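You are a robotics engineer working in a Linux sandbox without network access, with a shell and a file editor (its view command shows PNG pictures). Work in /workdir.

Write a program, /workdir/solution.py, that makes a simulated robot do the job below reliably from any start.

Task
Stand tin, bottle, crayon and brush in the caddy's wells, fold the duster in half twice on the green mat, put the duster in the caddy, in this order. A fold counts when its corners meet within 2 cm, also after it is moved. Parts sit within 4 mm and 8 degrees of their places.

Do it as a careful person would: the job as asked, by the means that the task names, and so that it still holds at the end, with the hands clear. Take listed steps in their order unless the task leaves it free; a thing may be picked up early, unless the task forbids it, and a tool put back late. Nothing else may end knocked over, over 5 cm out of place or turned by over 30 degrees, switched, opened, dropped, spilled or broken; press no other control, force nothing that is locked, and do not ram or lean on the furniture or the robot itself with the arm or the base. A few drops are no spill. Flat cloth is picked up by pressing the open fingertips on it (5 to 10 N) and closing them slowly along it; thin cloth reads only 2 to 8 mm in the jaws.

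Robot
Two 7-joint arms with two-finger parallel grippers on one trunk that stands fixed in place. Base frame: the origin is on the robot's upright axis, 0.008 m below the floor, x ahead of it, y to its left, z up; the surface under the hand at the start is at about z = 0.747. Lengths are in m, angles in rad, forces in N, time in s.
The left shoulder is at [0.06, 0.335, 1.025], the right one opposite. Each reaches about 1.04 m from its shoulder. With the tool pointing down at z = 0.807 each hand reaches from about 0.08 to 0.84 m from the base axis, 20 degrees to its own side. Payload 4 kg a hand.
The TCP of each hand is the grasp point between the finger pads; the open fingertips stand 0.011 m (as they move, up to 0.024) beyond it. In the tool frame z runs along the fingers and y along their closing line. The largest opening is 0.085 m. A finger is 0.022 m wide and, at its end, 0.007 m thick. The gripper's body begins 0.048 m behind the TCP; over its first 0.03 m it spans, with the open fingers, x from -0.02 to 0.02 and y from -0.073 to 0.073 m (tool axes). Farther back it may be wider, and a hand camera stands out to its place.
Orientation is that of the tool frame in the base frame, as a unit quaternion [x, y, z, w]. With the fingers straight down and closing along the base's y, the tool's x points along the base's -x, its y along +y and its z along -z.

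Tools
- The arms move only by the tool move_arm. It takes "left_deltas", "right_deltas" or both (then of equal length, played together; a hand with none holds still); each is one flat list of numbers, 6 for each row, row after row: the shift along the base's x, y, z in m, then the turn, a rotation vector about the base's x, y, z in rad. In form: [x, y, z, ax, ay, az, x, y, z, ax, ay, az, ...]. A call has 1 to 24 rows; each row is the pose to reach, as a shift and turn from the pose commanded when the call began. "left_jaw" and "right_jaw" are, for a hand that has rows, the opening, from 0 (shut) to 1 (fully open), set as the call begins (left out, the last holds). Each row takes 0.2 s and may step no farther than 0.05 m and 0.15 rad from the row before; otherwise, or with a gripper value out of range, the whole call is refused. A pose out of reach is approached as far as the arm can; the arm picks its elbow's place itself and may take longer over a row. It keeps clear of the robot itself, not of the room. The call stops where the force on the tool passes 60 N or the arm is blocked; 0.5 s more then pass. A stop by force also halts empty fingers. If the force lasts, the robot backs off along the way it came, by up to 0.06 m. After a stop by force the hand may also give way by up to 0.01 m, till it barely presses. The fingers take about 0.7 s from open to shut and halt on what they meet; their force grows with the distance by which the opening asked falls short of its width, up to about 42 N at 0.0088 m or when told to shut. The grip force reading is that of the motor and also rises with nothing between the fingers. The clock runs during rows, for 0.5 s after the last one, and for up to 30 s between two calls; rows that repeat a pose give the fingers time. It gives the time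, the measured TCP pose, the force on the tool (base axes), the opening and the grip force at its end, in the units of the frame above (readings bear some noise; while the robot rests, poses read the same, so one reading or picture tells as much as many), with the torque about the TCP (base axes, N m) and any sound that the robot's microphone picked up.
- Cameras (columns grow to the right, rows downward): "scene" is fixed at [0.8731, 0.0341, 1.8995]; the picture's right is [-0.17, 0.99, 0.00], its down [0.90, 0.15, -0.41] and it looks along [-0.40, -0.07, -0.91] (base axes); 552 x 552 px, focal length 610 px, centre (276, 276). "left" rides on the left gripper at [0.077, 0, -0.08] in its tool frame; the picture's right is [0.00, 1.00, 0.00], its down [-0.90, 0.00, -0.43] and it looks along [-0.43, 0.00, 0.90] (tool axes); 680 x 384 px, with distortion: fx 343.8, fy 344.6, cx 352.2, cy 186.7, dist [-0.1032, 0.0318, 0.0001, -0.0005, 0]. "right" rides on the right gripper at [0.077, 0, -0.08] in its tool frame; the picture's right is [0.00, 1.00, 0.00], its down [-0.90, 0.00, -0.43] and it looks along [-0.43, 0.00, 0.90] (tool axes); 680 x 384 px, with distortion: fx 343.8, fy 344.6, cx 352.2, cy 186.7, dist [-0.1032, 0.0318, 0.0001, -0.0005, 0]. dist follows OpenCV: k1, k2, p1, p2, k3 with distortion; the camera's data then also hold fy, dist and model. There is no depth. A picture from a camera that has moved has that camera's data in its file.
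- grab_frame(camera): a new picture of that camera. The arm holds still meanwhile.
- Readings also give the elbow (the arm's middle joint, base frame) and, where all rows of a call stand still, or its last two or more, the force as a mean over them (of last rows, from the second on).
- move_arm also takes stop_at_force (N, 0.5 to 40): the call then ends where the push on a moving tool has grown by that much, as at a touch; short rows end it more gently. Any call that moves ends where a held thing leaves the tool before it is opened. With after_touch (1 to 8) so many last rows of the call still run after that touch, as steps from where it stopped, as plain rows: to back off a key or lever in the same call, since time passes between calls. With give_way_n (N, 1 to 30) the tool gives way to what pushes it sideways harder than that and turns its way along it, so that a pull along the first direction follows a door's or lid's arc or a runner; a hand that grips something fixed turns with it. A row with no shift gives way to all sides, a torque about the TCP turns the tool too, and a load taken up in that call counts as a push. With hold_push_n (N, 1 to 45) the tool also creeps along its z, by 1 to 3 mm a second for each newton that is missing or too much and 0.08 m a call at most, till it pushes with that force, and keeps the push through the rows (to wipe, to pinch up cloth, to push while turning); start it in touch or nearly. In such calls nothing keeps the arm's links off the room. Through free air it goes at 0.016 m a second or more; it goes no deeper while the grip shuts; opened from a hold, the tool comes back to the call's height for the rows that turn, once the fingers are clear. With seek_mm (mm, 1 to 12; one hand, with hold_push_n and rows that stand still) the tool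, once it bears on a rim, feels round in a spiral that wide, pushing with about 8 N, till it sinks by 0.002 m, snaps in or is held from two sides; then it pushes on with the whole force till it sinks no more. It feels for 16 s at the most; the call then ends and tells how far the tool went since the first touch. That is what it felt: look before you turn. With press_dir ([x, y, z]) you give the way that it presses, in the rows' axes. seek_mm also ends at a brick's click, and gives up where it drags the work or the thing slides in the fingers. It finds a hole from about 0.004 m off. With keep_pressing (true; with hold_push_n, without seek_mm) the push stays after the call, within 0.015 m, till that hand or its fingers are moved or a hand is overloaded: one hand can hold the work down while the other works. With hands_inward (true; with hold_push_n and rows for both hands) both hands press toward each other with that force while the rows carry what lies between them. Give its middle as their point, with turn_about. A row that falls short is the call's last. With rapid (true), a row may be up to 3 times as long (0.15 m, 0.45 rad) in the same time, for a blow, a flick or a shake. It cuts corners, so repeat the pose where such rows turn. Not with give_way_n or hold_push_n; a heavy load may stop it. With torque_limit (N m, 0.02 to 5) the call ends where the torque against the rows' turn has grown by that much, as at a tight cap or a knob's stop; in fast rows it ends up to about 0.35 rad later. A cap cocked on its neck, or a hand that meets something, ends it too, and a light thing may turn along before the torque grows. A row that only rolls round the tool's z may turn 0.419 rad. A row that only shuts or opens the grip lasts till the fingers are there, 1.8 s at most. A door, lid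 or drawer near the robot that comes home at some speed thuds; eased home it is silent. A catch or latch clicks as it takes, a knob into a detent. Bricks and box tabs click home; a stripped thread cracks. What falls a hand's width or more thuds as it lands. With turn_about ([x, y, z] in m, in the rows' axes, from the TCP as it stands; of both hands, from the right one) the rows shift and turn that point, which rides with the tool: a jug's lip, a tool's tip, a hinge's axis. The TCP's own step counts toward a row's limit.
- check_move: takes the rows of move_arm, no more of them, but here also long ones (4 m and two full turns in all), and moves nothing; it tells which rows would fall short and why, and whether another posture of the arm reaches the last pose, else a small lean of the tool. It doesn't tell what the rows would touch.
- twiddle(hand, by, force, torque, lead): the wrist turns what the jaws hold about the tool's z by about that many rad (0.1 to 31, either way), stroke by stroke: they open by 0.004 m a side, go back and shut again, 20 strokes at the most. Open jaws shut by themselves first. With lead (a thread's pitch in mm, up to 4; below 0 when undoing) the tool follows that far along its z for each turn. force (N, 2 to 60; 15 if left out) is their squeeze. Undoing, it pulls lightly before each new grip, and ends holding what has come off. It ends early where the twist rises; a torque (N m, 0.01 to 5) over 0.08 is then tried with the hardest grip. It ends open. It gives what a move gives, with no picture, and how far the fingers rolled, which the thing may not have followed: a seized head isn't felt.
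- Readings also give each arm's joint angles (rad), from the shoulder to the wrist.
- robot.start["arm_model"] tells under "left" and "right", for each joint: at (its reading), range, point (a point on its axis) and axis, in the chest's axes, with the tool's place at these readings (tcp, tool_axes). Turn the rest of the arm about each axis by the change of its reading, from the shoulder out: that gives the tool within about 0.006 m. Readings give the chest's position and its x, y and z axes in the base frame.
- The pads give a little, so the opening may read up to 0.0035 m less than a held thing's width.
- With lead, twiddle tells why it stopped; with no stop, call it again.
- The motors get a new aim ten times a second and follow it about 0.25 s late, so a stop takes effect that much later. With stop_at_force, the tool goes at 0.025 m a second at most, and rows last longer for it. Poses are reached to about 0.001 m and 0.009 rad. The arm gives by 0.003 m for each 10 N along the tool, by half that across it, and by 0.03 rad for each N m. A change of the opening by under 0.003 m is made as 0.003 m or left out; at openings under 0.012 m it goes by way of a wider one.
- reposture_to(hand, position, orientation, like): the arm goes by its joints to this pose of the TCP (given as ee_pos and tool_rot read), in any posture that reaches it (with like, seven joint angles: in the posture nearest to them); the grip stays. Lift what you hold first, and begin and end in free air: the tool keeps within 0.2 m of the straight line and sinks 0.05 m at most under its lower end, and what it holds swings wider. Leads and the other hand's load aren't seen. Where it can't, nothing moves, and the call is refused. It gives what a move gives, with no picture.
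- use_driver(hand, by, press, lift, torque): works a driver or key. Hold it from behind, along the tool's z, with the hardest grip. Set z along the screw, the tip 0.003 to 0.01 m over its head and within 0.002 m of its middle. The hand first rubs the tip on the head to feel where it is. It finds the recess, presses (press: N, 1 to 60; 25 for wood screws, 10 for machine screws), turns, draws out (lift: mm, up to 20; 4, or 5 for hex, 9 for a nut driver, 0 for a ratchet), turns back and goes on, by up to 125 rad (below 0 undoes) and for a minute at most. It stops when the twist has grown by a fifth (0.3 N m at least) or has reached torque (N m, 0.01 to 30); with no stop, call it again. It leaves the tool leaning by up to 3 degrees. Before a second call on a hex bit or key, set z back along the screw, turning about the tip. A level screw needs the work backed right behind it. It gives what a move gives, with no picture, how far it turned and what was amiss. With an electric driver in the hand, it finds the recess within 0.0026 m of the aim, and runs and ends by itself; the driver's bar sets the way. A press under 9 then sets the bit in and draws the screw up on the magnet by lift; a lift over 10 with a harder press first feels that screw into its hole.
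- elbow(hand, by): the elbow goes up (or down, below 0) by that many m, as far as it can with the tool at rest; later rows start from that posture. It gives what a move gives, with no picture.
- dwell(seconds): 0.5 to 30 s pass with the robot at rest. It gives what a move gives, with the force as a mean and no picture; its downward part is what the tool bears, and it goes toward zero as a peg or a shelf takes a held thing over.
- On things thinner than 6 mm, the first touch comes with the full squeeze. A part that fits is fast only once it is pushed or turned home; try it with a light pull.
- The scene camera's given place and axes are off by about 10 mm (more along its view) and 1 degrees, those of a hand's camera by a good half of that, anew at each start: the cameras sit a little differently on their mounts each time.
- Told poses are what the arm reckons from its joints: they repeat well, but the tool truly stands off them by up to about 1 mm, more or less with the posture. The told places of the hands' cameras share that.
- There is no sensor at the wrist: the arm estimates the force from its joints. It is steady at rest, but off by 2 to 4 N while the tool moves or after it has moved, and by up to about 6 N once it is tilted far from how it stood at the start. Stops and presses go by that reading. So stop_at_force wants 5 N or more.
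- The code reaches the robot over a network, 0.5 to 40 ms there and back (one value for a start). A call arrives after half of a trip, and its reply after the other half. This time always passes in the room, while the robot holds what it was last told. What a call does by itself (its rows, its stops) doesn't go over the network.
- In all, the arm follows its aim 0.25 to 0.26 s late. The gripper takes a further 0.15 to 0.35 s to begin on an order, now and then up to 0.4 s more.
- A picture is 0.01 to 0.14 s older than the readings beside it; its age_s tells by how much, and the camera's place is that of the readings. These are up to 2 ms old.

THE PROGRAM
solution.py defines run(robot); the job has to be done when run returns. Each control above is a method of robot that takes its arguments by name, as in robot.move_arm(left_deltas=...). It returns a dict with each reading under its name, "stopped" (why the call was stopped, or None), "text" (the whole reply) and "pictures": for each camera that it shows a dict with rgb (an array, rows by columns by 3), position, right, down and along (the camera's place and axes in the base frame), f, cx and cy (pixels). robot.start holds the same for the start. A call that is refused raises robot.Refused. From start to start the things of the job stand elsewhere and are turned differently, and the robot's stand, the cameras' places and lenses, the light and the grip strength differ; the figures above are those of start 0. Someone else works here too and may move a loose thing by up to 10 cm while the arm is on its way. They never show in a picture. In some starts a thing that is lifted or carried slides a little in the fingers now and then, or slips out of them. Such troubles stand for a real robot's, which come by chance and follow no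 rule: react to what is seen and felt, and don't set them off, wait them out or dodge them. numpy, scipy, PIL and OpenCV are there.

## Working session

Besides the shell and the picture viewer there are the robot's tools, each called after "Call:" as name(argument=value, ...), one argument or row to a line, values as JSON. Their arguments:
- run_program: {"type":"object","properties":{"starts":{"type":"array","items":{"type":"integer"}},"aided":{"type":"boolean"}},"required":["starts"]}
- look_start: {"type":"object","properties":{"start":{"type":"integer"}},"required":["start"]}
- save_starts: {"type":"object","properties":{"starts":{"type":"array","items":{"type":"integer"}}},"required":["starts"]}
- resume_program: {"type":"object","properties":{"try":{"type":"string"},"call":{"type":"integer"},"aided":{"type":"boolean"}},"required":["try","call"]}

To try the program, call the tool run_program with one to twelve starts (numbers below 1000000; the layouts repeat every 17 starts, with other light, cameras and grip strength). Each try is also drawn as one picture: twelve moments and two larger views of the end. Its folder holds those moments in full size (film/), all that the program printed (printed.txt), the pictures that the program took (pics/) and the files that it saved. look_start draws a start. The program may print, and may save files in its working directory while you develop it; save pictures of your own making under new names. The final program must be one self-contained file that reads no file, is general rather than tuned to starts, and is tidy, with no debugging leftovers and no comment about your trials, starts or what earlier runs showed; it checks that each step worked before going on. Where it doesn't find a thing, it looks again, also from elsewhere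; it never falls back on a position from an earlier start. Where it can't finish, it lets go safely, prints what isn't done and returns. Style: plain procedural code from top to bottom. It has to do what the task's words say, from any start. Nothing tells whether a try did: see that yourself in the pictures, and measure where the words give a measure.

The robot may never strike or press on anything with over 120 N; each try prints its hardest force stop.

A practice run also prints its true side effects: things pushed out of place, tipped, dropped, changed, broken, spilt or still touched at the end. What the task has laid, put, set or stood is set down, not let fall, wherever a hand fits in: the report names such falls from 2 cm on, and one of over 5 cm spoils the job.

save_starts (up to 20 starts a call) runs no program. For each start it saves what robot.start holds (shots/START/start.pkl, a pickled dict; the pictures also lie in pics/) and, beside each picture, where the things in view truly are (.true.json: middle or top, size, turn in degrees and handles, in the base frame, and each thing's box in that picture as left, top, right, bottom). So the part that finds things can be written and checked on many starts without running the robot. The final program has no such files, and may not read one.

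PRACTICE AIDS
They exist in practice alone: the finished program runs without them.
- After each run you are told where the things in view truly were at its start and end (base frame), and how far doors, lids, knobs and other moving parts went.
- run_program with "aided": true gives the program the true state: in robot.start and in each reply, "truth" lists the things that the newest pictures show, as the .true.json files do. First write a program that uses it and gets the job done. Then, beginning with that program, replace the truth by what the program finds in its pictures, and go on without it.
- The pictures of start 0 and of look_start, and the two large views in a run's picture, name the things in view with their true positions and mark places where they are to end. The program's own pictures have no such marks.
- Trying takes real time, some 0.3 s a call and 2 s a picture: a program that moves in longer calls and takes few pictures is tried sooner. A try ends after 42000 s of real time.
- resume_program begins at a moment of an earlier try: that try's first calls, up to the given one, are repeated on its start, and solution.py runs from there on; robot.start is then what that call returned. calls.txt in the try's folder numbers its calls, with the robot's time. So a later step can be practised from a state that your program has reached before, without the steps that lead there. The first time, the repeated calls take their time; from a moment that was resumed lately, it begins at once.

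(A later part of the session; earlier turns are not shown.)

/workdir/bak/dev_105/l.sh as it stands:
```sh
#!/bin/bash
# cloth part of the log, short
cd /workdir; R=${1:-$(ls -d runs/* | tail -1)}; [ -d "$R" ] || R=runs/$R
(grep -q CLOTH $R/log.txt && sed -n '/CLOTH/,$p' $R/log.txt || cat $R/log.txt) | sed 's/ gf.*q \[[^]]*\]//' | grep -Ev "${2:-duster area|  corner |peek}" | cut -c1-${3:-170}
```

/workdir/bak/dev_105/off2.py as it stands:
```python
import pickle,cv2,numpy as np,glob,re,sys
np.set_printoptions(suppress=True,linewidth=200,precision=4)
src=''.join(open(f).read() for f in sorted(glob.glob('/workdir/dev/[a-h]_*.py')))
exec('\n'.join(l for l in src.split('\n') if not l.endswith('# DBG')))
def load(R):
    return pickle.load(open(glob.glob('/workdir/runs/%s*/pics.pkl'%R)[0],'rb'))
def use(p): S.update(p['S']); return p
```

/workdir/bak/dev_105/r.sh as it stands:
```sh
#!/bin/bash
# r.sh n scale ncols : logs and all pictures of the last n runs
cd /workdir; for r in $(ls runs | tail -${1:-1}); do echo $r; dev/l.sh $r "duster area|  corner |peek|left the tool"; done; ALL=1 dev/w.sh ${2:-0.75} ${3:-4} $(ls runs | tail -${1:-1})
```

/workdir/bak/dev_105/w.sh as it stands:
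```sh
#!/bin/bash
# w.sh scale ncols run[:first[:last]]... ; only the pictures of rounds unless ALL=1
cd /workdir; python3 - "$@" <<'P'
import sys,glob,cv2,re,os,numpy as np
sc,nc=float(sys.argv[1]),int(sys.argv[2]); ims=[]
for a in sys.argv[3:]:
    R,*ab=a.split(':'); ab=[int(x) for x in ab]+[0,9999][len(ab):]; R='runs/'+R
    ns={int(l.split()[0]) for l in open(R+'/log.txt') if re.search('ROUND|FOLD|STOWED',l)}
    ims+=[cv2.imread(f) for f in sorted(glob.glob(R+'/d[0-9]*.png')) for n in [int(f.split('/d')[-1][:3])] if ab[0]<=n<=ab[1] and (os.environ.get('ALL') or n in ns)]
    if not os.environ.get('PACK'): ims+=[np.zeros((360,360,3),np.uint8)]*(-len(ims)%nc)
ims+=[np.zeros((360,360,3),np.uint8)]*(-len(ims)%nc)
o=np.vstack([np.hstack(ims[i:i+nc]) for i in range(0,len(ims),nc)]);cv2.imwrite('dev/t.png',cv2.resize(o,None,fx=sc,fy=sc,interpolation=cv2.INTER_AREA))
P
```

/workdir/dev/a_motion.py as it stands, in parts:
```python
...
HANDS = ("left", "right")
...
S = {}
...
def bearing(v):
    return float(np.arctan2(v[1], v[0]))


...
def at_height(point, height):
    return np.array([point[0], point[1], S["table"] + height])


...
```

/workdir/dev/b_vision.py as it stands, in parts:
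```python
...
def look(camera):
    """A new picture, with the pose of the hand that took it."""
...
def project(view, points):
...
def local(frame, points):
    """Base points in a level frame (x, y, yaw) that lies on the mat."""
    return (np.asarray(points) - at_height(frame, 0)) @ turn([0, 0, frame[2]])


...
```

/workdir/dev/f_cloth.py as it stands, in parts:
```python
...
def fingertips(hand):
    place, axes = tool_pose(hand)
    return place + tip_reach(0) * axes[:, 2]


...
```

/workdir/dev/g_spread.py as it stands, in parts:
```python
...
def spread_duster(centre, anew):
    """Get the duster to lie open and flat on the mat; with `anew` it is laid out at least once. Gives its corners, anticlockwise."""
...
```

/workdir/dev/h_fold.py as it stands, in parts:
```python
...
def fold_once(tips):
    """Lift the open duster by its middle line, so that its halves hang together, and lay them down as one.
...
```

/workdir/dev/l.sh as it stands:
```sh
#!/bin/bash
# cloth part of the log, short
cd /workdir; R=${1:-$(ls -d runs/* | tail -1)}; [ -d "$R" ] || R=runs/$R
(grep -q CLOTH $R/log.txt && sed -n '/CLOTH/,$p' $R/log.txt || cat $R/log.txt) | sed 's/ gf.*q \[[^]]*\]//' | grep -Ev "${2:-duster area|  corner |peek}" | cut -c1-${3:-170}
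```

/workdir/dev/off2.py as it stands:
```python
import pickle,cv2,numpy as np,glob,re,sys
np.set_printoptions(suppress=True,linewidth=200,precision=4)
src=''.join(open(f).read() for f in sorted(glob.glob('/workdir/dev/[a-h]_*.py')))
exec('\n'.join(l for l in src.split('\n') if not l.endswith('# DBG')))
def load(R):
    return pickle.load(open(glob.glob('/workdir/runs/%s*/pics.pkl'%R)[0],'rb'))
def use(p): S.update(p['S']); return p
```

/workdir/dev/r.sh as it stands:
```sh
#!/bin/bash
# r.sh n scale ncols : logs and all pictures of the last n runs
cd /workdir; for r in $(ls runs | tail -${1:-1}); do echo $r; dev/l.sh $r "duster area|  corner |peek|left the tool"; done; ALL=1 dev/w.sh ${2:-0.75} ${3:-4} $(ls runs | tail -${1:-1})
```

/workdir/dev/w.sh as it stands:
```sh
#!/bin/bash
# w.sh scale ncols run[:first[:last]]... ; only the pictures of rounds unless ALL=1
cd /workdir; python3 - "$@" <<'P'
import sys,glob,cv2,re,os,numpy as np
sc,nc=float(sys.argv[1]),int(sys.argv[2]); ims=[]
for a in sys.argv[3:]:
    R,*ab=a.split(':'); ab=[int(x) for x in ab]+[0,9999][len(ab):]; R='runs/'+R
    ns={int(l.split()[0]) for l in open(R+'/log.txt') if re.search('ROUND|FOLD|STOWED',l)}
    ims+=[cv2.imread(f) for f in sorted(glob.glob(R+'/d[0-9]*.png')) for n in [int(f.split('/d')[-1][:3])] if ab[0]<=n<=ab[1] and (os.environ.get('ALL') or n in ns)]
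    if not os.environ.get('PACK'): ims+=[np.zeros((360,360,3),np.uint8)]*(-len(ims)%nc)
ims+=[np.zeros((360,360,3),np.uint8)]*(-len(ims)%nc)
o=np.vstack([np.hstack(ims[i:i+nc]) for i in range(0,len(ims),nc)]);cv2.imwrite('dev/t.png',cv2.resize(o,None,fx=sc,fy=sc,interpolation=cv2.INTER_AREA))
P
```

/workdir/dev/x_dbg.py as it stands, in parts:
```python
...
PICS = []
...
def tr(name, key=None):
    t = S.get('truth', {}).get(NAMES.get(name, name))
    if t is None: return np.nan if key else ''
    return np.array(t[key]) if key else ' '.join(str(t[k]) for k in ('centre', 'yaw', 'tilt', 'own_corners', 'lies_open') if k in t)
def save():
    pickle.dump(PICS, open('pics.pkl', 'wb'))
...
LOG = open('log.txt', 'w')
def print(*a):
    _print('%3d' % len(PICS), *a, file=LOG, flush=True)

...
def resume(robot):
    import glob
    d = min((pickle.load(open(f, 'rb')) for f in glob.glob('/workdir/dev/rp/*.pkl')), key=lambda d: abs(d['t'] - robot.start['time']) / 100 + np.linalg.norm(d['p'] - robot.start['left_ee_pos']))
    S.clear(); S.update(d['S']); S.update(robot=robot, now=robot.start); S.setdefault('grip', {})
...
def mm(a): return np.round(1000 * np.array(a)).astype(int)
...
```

View /workdir/dev/t.png

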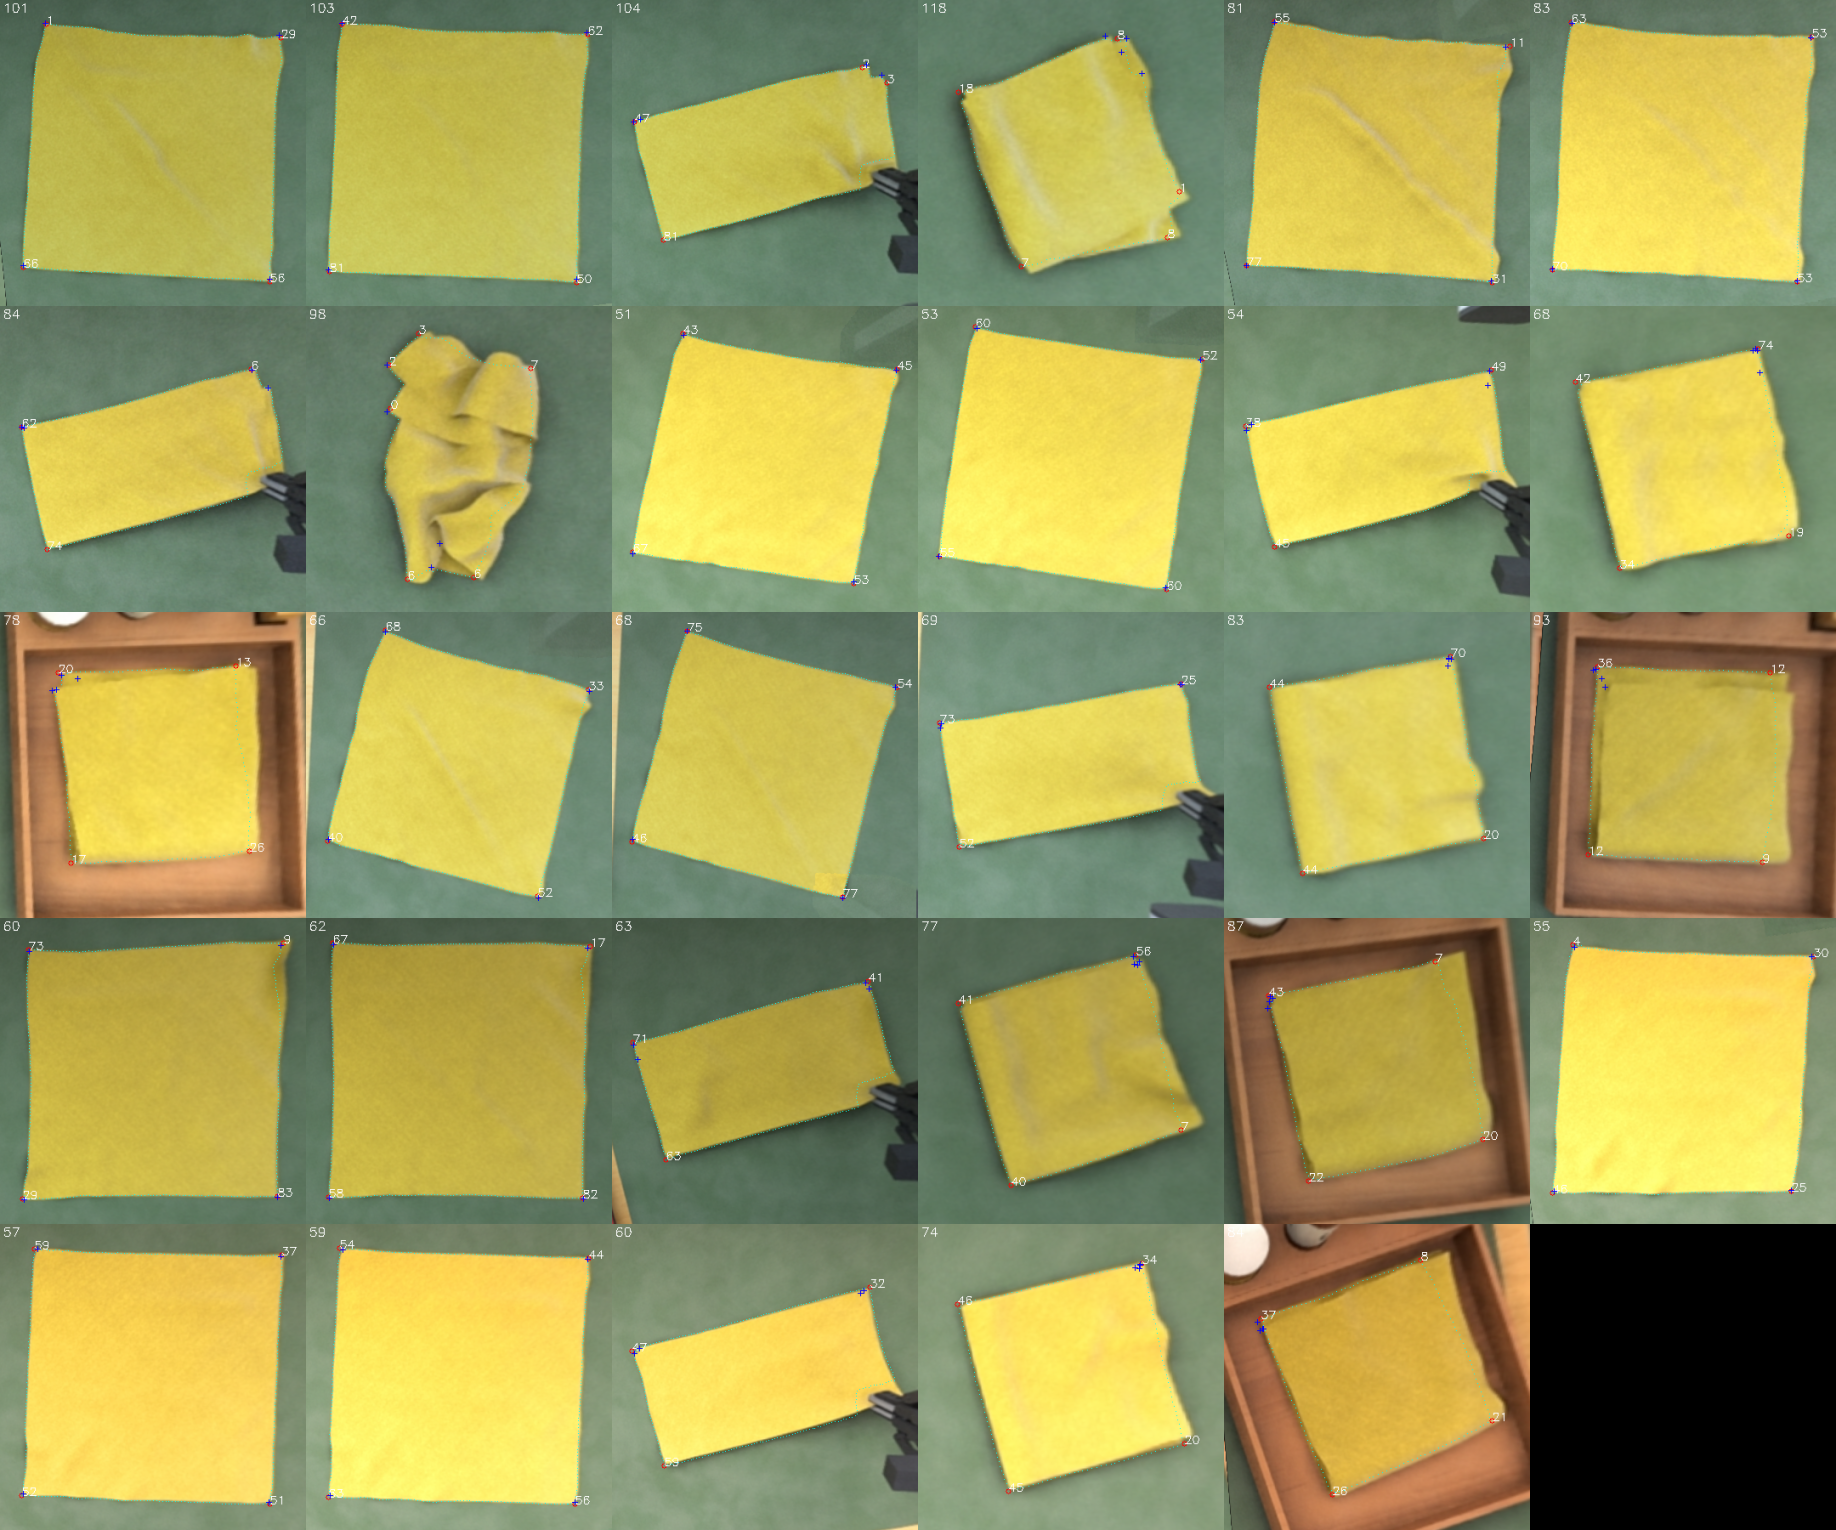

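```bash
cd /workdir && for f in runs/*/log.txt; do grep -B8 FOLD1 $f | grep -E "pinched|FOLD1" | sed -E "s/\(\[[^]]*\], //g; s/^ *[0-9]+ +//; s/area [0-9.]+//" | tr '\n' ' ' | sed "s|^|${f:5:12} |; s/$/\n/" | cut -c1-210; done | tail -48
```

```text
027_start0/l pinched {'left': (array([0.524, 0.149]), 0.0021), 'right': (array([ 0.518, -0.096]), 0.0021)} FOLD1 [0.163 0.327]  gaps [19, 14, 314, 315, 327, 302] z [ 6. 10.  1.  3.] 
031_start14/ pinched {'left': 0.0019), 'right': 0.0019)} FOLD1 [0.16  0.321]  gaps [10, 6, 315, 316, 320, 312] z [3. 7. 4. 1.] 
031_start15/ pinched {'left': 0.0017), 'right': 0.0017)} FOLD1 [0.16 0.32]  gaps [7, 13, 313, 311, 316, 307] z [15. 11.  1.  9.] 
031_start2/l pinched {'left': 0.0021), 'right': 0.0021)} FOLD1 [0.161 0.318]  gaps [3, 3, 315, 316, 318, 313] z [2. 1. 1. 1.] 
031_start4/l pinched {'left': 0.002), 'right': 0.002)} FOLD1 [0.162 0.325]  gaps [10, 3, 308, 316, 319, 306] z [3. 1. 6. 6.] 
034_start2/l pinched {'left': 0.0021), 'right': 0.0021)} FOLD1 [0.157 0.318]  gaps [5, 1, 313, 317, 318, 312] z [2. 1. 1. 1.] 
035_start4/l pinched {'left': 0.002), 'right': 0.002)} FOLD1 [0.161 0.324]  gaps [10, 8, 310, 316, 320, 306] z [2. 1. 6. 6.] 
038_start2/l pinched {'left': 0.0021), 'right': 0.0021)} FOLD1 [0.155 0.323]  gaps [13, 10, 315, 317, 325, 306] z [1. 1. 3. 1.] 
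039_start2/l pinched {'left': 0.0021), 'right': 0.0021)} FOLD1 [0.153 0.322]  gaps [14, 9, 311, 315, 322, 304] z [1. 1. 4. 1.] 
044_start2/l pinched {'left': 0.0021), 'right': 0.0021)} FOLD1 [0.158 0.318]  gaps [4, 3, 314, 315, 318, 311] z [2. 1. 1. 1.] 
045_start2/l pinched {'left': 0.0021), 'right': 0.0021)} FOLD1 [0.158 0.32 ]  gaps [5, 5, 314, 315, 320, 309] z [2. 1. 1. 1.] 
046_start2/l pinched {'left': 0.0021), 'right': 0.0021)} FOLD1 [0.158 0.325]  gaps [10, 10, 315, 316, 325, 306] z [2. 1. 3. 1.] 
047_start4/l pinched {'left': 0.002), 'right': 0.002)} FOLD1 [0.162 0.323]  gaps [9, 5, 311, 316, 319, 307] z [3. 1. 6. 6.] 
048_start14/ pinched {'left': 0.0016), 'right': 0.0016)} FOLD1 [0.159 0.32 ]  gaps [6, 5, 315, 316, 319, 312] z [3. 7. 5. 1.] 
049_start12/ pinched {'left': 0.0016), 'right': 0.002)} FOLD1 [0.16  0.322]  gaps [306, 310, 18, 8, 317, 298] z [9. 8. 8. 9.] 
051_start100 pinched {'left': 0.0015), 'right': 0.0015)} FOLD1 [0.159 0.323]  gaps [307, 314, 13, 13, 317, 304] z [14. 11.  2.  1.] 
051_start101 pinched {'left': 0.002), 'right': 0.002)} FOLD1 [0.157 0.321]  gaps [313, 311, 8, 11, 321, 304] z [6. 2. 0. 1.] pinched {'left': 0.002), 'right': 0.002)} FOLD1 [0.158 0.317]  gaps [311, 314, 4, 3, 
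051_start102 pinched {'left': 0.002), 'right': 0.002)} FOLD1 [0.162 0.324]  gaps [35, 4, 299, 317, 321, 295] z [11.  0.  2.  2.] pinched {'left': 0.0016), 'right': 0.0016)} FOLD1 [0.161 0.325]  gaps [313, 309, 
051_start103 pinched {'left': 0.002), 'right': 0.002)} FOLD1 [0.16  0.321]  gaps [4, 3, 313, 314, 316, 311] z [4. 0. 4. 4.] 
051_start104 pinched {'left': 0.002), 'right': 0.002)} FOLD1 [0.158 0.316]  gaps [317, 309, 3, 11, 320, 305] z [0. 3. 3. 0.] 
051_start105 pinched {'left': 0.0019), 'right': 0.0019)} FOLD1 [0.157 0.322]  gaps [10, 7, 314, 315, 321, 308] z [7. 0. 1. 3.] 
051_start106 pinched {'left': 0.0021), 'right': 0.0021)} FOLD1 [0.161 0.317]  gaps [5, 3, 314, 315, 315, 314] z [5. 1. 2. 2.] pinched {'left': 0.0021), 'right': 0.0021)} FOLD1 [0.159 0.318]  gaps [311, 316, 8, 
051_start107 pinched {'left': 0.0016), 'right': 0.0016)} FOLD1 [0.161 0.32 ]  gaps [312, 315, 5, 7, 315, 312] z [4. 5. 1. 1.] pinched {'left': 0.0016), 'right': 0.0016)} FOLD1 [0.161 0.323]  gaps [309, 310, 13,
051_start109 pinched {'left': 0.002), 'right': 0.002)} FOLD1 [0.159 0.32 ]  gaps [5, 2, 314, 310, 310, 314] z [8. 4. 1. 1.] pinched {'left': 0.002), 'right': 0.002)} FOLD1 [0.159 0.318]  gaps [16, 5, 306, 316, 
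052_start2/l pinched {'left': 0.0021), 'right': 0.0021)} FOLD1 [0.161 0.329]  gaps [19, 15, 316, 315, 329, 301] z [1. 1. 3. 1.] 
053_start2/l pinched {'left': 0.0021), 'right': 0.0021)} FOLD1 [0.155 0.32 ]  gaps [8, 7, 315, 316, 320, 311] z [1. 1. 2. 1.] 
054_start2/l pinched {'left': 0.0021), 'right': 0.0021)} FOLD1 [0.156 0.317]  gaps [2, 4, 315, 315, 317, 313] z [2. 1. 1. 1.] 
059_start2/l pinched {'left': 0.0021), 'right': 0.0021)} FOLD1 [0.158 0.317]  gaps [1, 1, 315, 315, 316, 315] z [2. 1. 1. 1.] 
060_start2/l pinched {'left': 0.0021), 'right': 0.0021)} FOLD1 [0.16  0.319]  gaps [4, 3, 314, 316, 318, 312] z [2. 1. 1. 1.] 
061_start2/l pinched {'left': 0.0021), 'right': 0.0021)} FOLD1 [0.159 0.323]  gaps [8, 10, 316, 316, 324, 309] z [1. 1. 2. 1.] 
065_start2/l pinched {'left': 0.0021), 'right': 0.0021)} FOLD1 [0.16  0.328]  gaps [13, 11, 313, 316, 323, 307] z [1. 1. 1. 1.] 
070_start2/l pinched {'left': 0.0024), 'right': 0.0021)} FOLD1 [0.16  0.321]  gaps [4, 3, 315, 315, 317, 314] z [2. 1. 1. 1.] 
102_start4/l pinched {'left': 0.002), 'right': 0.002)} FOLD1 [0.16  0.328]  gaps [8, 6, 310, 313, 316, 307] z [5. 1. 7. 5.] 
105_start119 pinched 34 {'left': 0.0019), 'right': 0.0019)} FOLD1 [0.168 0.32 ]  gaps [305, 266, 15, 93, 311, 264] z [ 6. 10.  1. 11.] pinched 34 {'left': 0.0019), 'right': 0.0019)} FOLD1 [0.162 0.325]  gaps [1
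105_start122 pinched 34 {'left': 0.002), 'right': 0.002)} FOLD1 [0.164 0.329]  gaps [316, 314, 6, 13, 320, 310] z [1. 5. 8. 1.] 
105_start127 pinched 34 {'left': 0.0019), 'right': 0.0019)} FOLD1 [0.163 0.326]  gaps [308, 315, 19, 3, 318, 305] z [ 2. 18.  1.  1.] 
105_start131 pinched 34 {'left': 0.0019), 'right': 0.0017)} FOLD1 [0.162 0.324]  gaps [317, 312, 5, 5, 318, 311] z [1. 4. 9. 2.] 
105_start132 pinched 34 {'left': 0.002), 'right': 0.002)} FOLD1 [0.163 0.323]  gaps [310, 310, 8, 5, 315, 305] z [2. 0. 7. 3.] 
110_start137 pinched 34 {'left': 0.002), 'right': 0.0015)} FOLD1 [0.161 0.331]  gaps [317, 309, 9, 24, 326, 300] z [-0.  2.  5.  3.] 
110_start139 pinched 34 {'left': 0.002), 'right': 0.0016)} FOLD1 [0.161 0.323]  gaps [311, 312, 9, 18, 318, 305] z [1. 3. 1. 1.] 
110_start140 pinched 34 {'left': 0.002), 'right': 0.002)} FOLD1 [0.162 0.331]  gaps [30, 4, 305, 318, 322, 302] z [0. 2. 0. 0.] 
110_start142 pinched 34 {'left': 0.002), 'right': 0.002)} FOLD1 [0.162 0.322]  gaps [311, 314, 2, 5, 313, 313] z [1. 1. 1. 1.] 
110_start145 pinched 34 {'left': 0.0021), 'right': 0.0021)} FOLD1 [0.162 0.323]  gaps [315, 316, 9, 19, 317, 315] z [1. 4. 0. 1.] 
110_start147 pinched 34 {'left': 0.0016), 'right': 0.0016)} FOLD1 [0.165 0.329]  gaps [7, 9, 311, 309, 317, 304] z [ 6.  2. -0.  3.] 
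```

```bash
cd /workdir && python3 - <<'E'
exec(open('/workdir/dev/off2.py').read())
rows=[]
for R,n in (('110_start137',104),('110_start139',54),('110_start140',84),('110_start142',69),('110_start145',63)):
    P=load(R); v=use(P[n-1]); 
    import re
    l=[x for x in open('runs/%s/moves.txt'%R) if x.startswith('%d '%(n-1)) and ' right ' in x][-1]
    p=np.array(eval(re.search(r'\[.*?\]',l).group(0))); c=project(v,p+[.04,0,-.02])
    a=cv2.resize(cv2.getRectSubPix(v['rgb'],(170,130),(float(c[0]),float(c[1]))),(502,384),interpolation=cv2.INTER_CUBIC)
    rows.append(np.hstack([a,P[n]['rgb'][:,90:610],P[n+1]['rgb'][:,90:610]]))
cv2.imwrite('dev/t.png',cv2.resize(np.vstack(rows)[...,::-1],None,fx=.85,fy=.85))
E
```

```text
(no output)
```

View /workdir/dev/t.png

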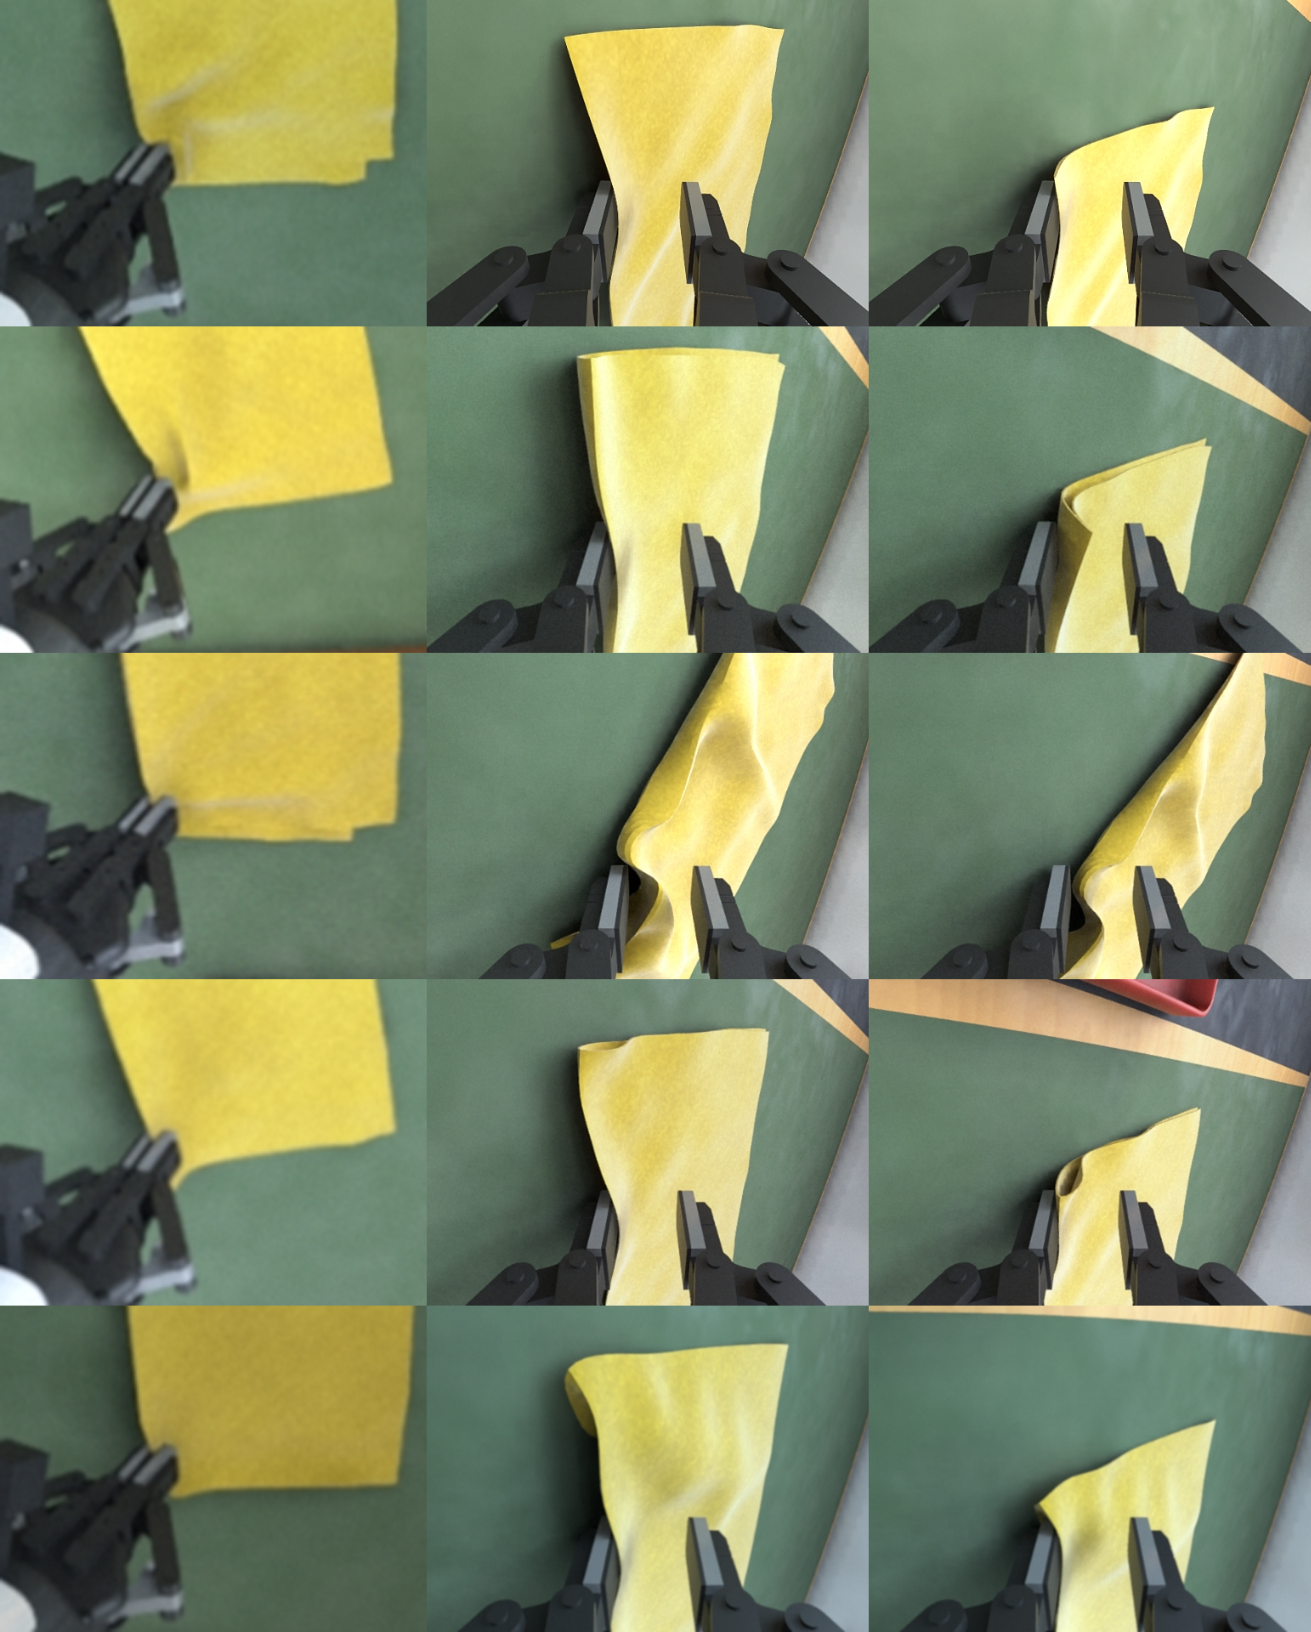

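```bash
cd /workdir && cat dev/rp.py dev/mk.sh; for a in 110_start140:83 110_start137:103 110_start139:53 110_start145:62; do python3 dev/rp.py $a; done; cat > dev/y15.py <<'E'


def run(robot):
    resume(robot)
    real = carry_cloth
    def watch(hands, steps, slack=0.0, **o):
        groups = [steps] if len(steps) == 5 else [[s] for s in steps]
        for g in groups:
            ok = real(hands, g, slack, **o)
            for h in HANDS[::-1]:
                v = look(h); a = np.ascontiguousarray(v['rgb'][:360, 172:532]); cv2.putText(a, str(len(PICS)), (3, 14), 0, .5, (255, 255, 255)); cv2.imwrite('d%03d.png' % len(PICS), a[..., ::-1])
            l, r = fingertips('left'), fingertips('right'); c = tr('duster', 'own_corners')
            print('stage', mm(r[2] - S['table']), mm(np.linalg.norm(l - r)), mm(local([*((l + r) / 2)[:2], bearing(l - r) - np.pi / 2], c)).tolist())
        return ok
    globals()['carry_cloth'] = watch
    try:
        tips = spread_duster(at_height(S["work"], 0), False)
        fold_once(tips)
    except Exception:
        import traceback; traceback.print_exc(file=LOG)
    save()
E
dev/mk.sh dev/y15.py
```

```text
import sys,pickle
for a in sys.argv[1:]:
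    R,n=a.split(':'); n=int(n)
    P=pickle.load(open('/workdir/runs/%s/pics.pkl'%R,'rb'))[n-1]
    l=[l for l in open('/workdir/runs/%s/calls.txt'%R) if 'grab_frame' in l]
    N=len(pickle.load(open('/workdir/runs/%s/pics.pkl'%R,'rb')))
    pickle.dump(dict(S=P['S'],t=P['t'],p=P['hands']['left'][0]),open('/workdir/dev/rp/%s_%d.pkl'%(R,n),'wb'))
    print(R,n,P['t'],l[n-1+len(l)-N].strip()[:50])
#!/bin/bash
cd /workdir; rm -rf dev/count; mkdir dev/count; cat dev/[a-h]_*.py dev/x_dbg.py ${1:-dev/z_run.py} > solution.py; python3 -m py_compile solution.py; python3 dev/chk.py; date
110_start140 83 563.6 301 563.6 s grab_frame
110_start137 103 734.0 399 734.1 s grab_frame
110_start139 53 344.8 184 344.9 s grab_frame
110_start145 62 369.7 214 369.7 s grab_frame
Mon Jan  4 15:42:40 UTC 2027
```

Call:
resume_program(
  try="110_start140",
  call=301,
  aided=true,
)

```text
start 140: the program ran to its end; ended at 602 s after 38 calls; force stops 0; side effects: care cloth is still touched; picture: runs/111_start140/film.png
truly, at the start (base frame, m): caddy middle [0.743, -0.21, 0.752], turned 94.0 degrees; wax tin middle [0.628, -0.019, 0.754], turned -160.0 degrees; oil bottle middle [0.593, 0.092, 0.779], turned 9.0 degrees; filler crayon middle [0.527, -0.165, 0.772], turned 31.0 degrees; buffing brush middle [0.426, 0.028, 0.756], turned 114.0 degrees; duster middle [0.47, 0.297, 0.758], its own corners [[0.595, 0.311, 0.743], [0.495, 0.295, 0.74], [0.363, 0.205, 0.74], [0.486, 0.342, 0.74]], 25% lying open; green mat top [0.686, 0.054, 0.74], turned 102.0 degrees; caddy top [0.775, -0.208, 0.744], turned -86.0 degrees; drawer pull middle [0.538, -0.534, 0.76], turned -78.0 degrees; short divider middle [0.728, -0.464, 0.755], turned -78.0 degrees; long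 divider middle [0.617, -0.543, 0.755], turned -78.0 degrees; drawer pull middle [0.551, -0.593, 0.76], turned -78.0 degrees; short divider middle [0.736, -0.505, 0.755], turned -78.0 degrees; drawer side middle [0.745, -0.547, 0.768], turned -78.0 degrees; scrap tray middle [0.374, 0.489, 0.75], turned -78.0 degrees
truly, at the end (base frame, m): caddy middle [0.743, -0.21, 0.752], turned 94.0 degrees; wax tin middle [0.635, -0.298, 0.766], turned 176.0 degrees; oil bottle middle [0.631, -0.235, 0.791], turned 14.0 degrees; filler crayon middle [0.627, -0.183, 0.784], turned 82.0 degrees; buffing brush middle [0.624, -0.129, 0.768], turned -177.0 degrees; duster middle [0.57, 0.194, 0.742], its own corners [[0.677, 0.055, 0.74], [0.68, 0.06, 0.745], [0.608, 0.361, 0.741], [0.605, 0.364, 0.74]], 50% lying open; green mat top [0.686, 0.054, 0.74], turned 102.0 degrees; caddy top [0.775, -0.208, 0.744], turned -86.0 degrees; scrap tray middle [0.374, 0.489, 0.75], turned -78.0 degrees
```

```bash
cd /workdir && dev/r.sh 1 0.85 6
```

```text
111_start140
  2 ROUND 0 565.0 area 0.99 1111 h [1 3 5 0] depth [3 2 4 6] [319 315 316 312] [449 443] True 1/3 2/1 3/0 2/0
  2   !reposture 572.5 left [0.6138, 0.2821, 0.8742] F [-0.2, -0.5, 1.3] w 0.0344 
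  2    pinched 34 {'left': ([0.614, 0.282], 0.002), 'right': ([0.601, 0.039], 0.002)}
  4 stage 197 247 [[-10, -155, 56], [14, -150, 59], [1, 149, 47], [-8, 154, 47]]
  6 stage 167 247 [[-8, -155, 25], [17, -149, 29], [4, 151, 18], [-3, 156, 18]]
  8 stage 145 246 [[-6, -154, 3], [25, -146, 6], [7, 151, 0], [0, 156, 0]]
 10 stage 119 246 [[49, -158, 0], [55, -154, 0], [60, 154, 0], [51, 157, 0]]
 12 stage 71 246 [[101, -156, 0], [106, -152, 5], [111, 154, 0], [105, 158, 0]]
 14 stage 27 247 [[127, -159, 0], [133, -154, 5], [139, 154, 0], [134, 158, 0]]
 16 stage 13 247 [[135, -158, 0], [139, -154, 5], [143, 155, 1], [140, 159, 0]]
 17 FOLD1 [0.162 0.323] area 0.500 gaps [7, 4, 309, 317, 313, 313] z [0. 5. 1. 0.]
```

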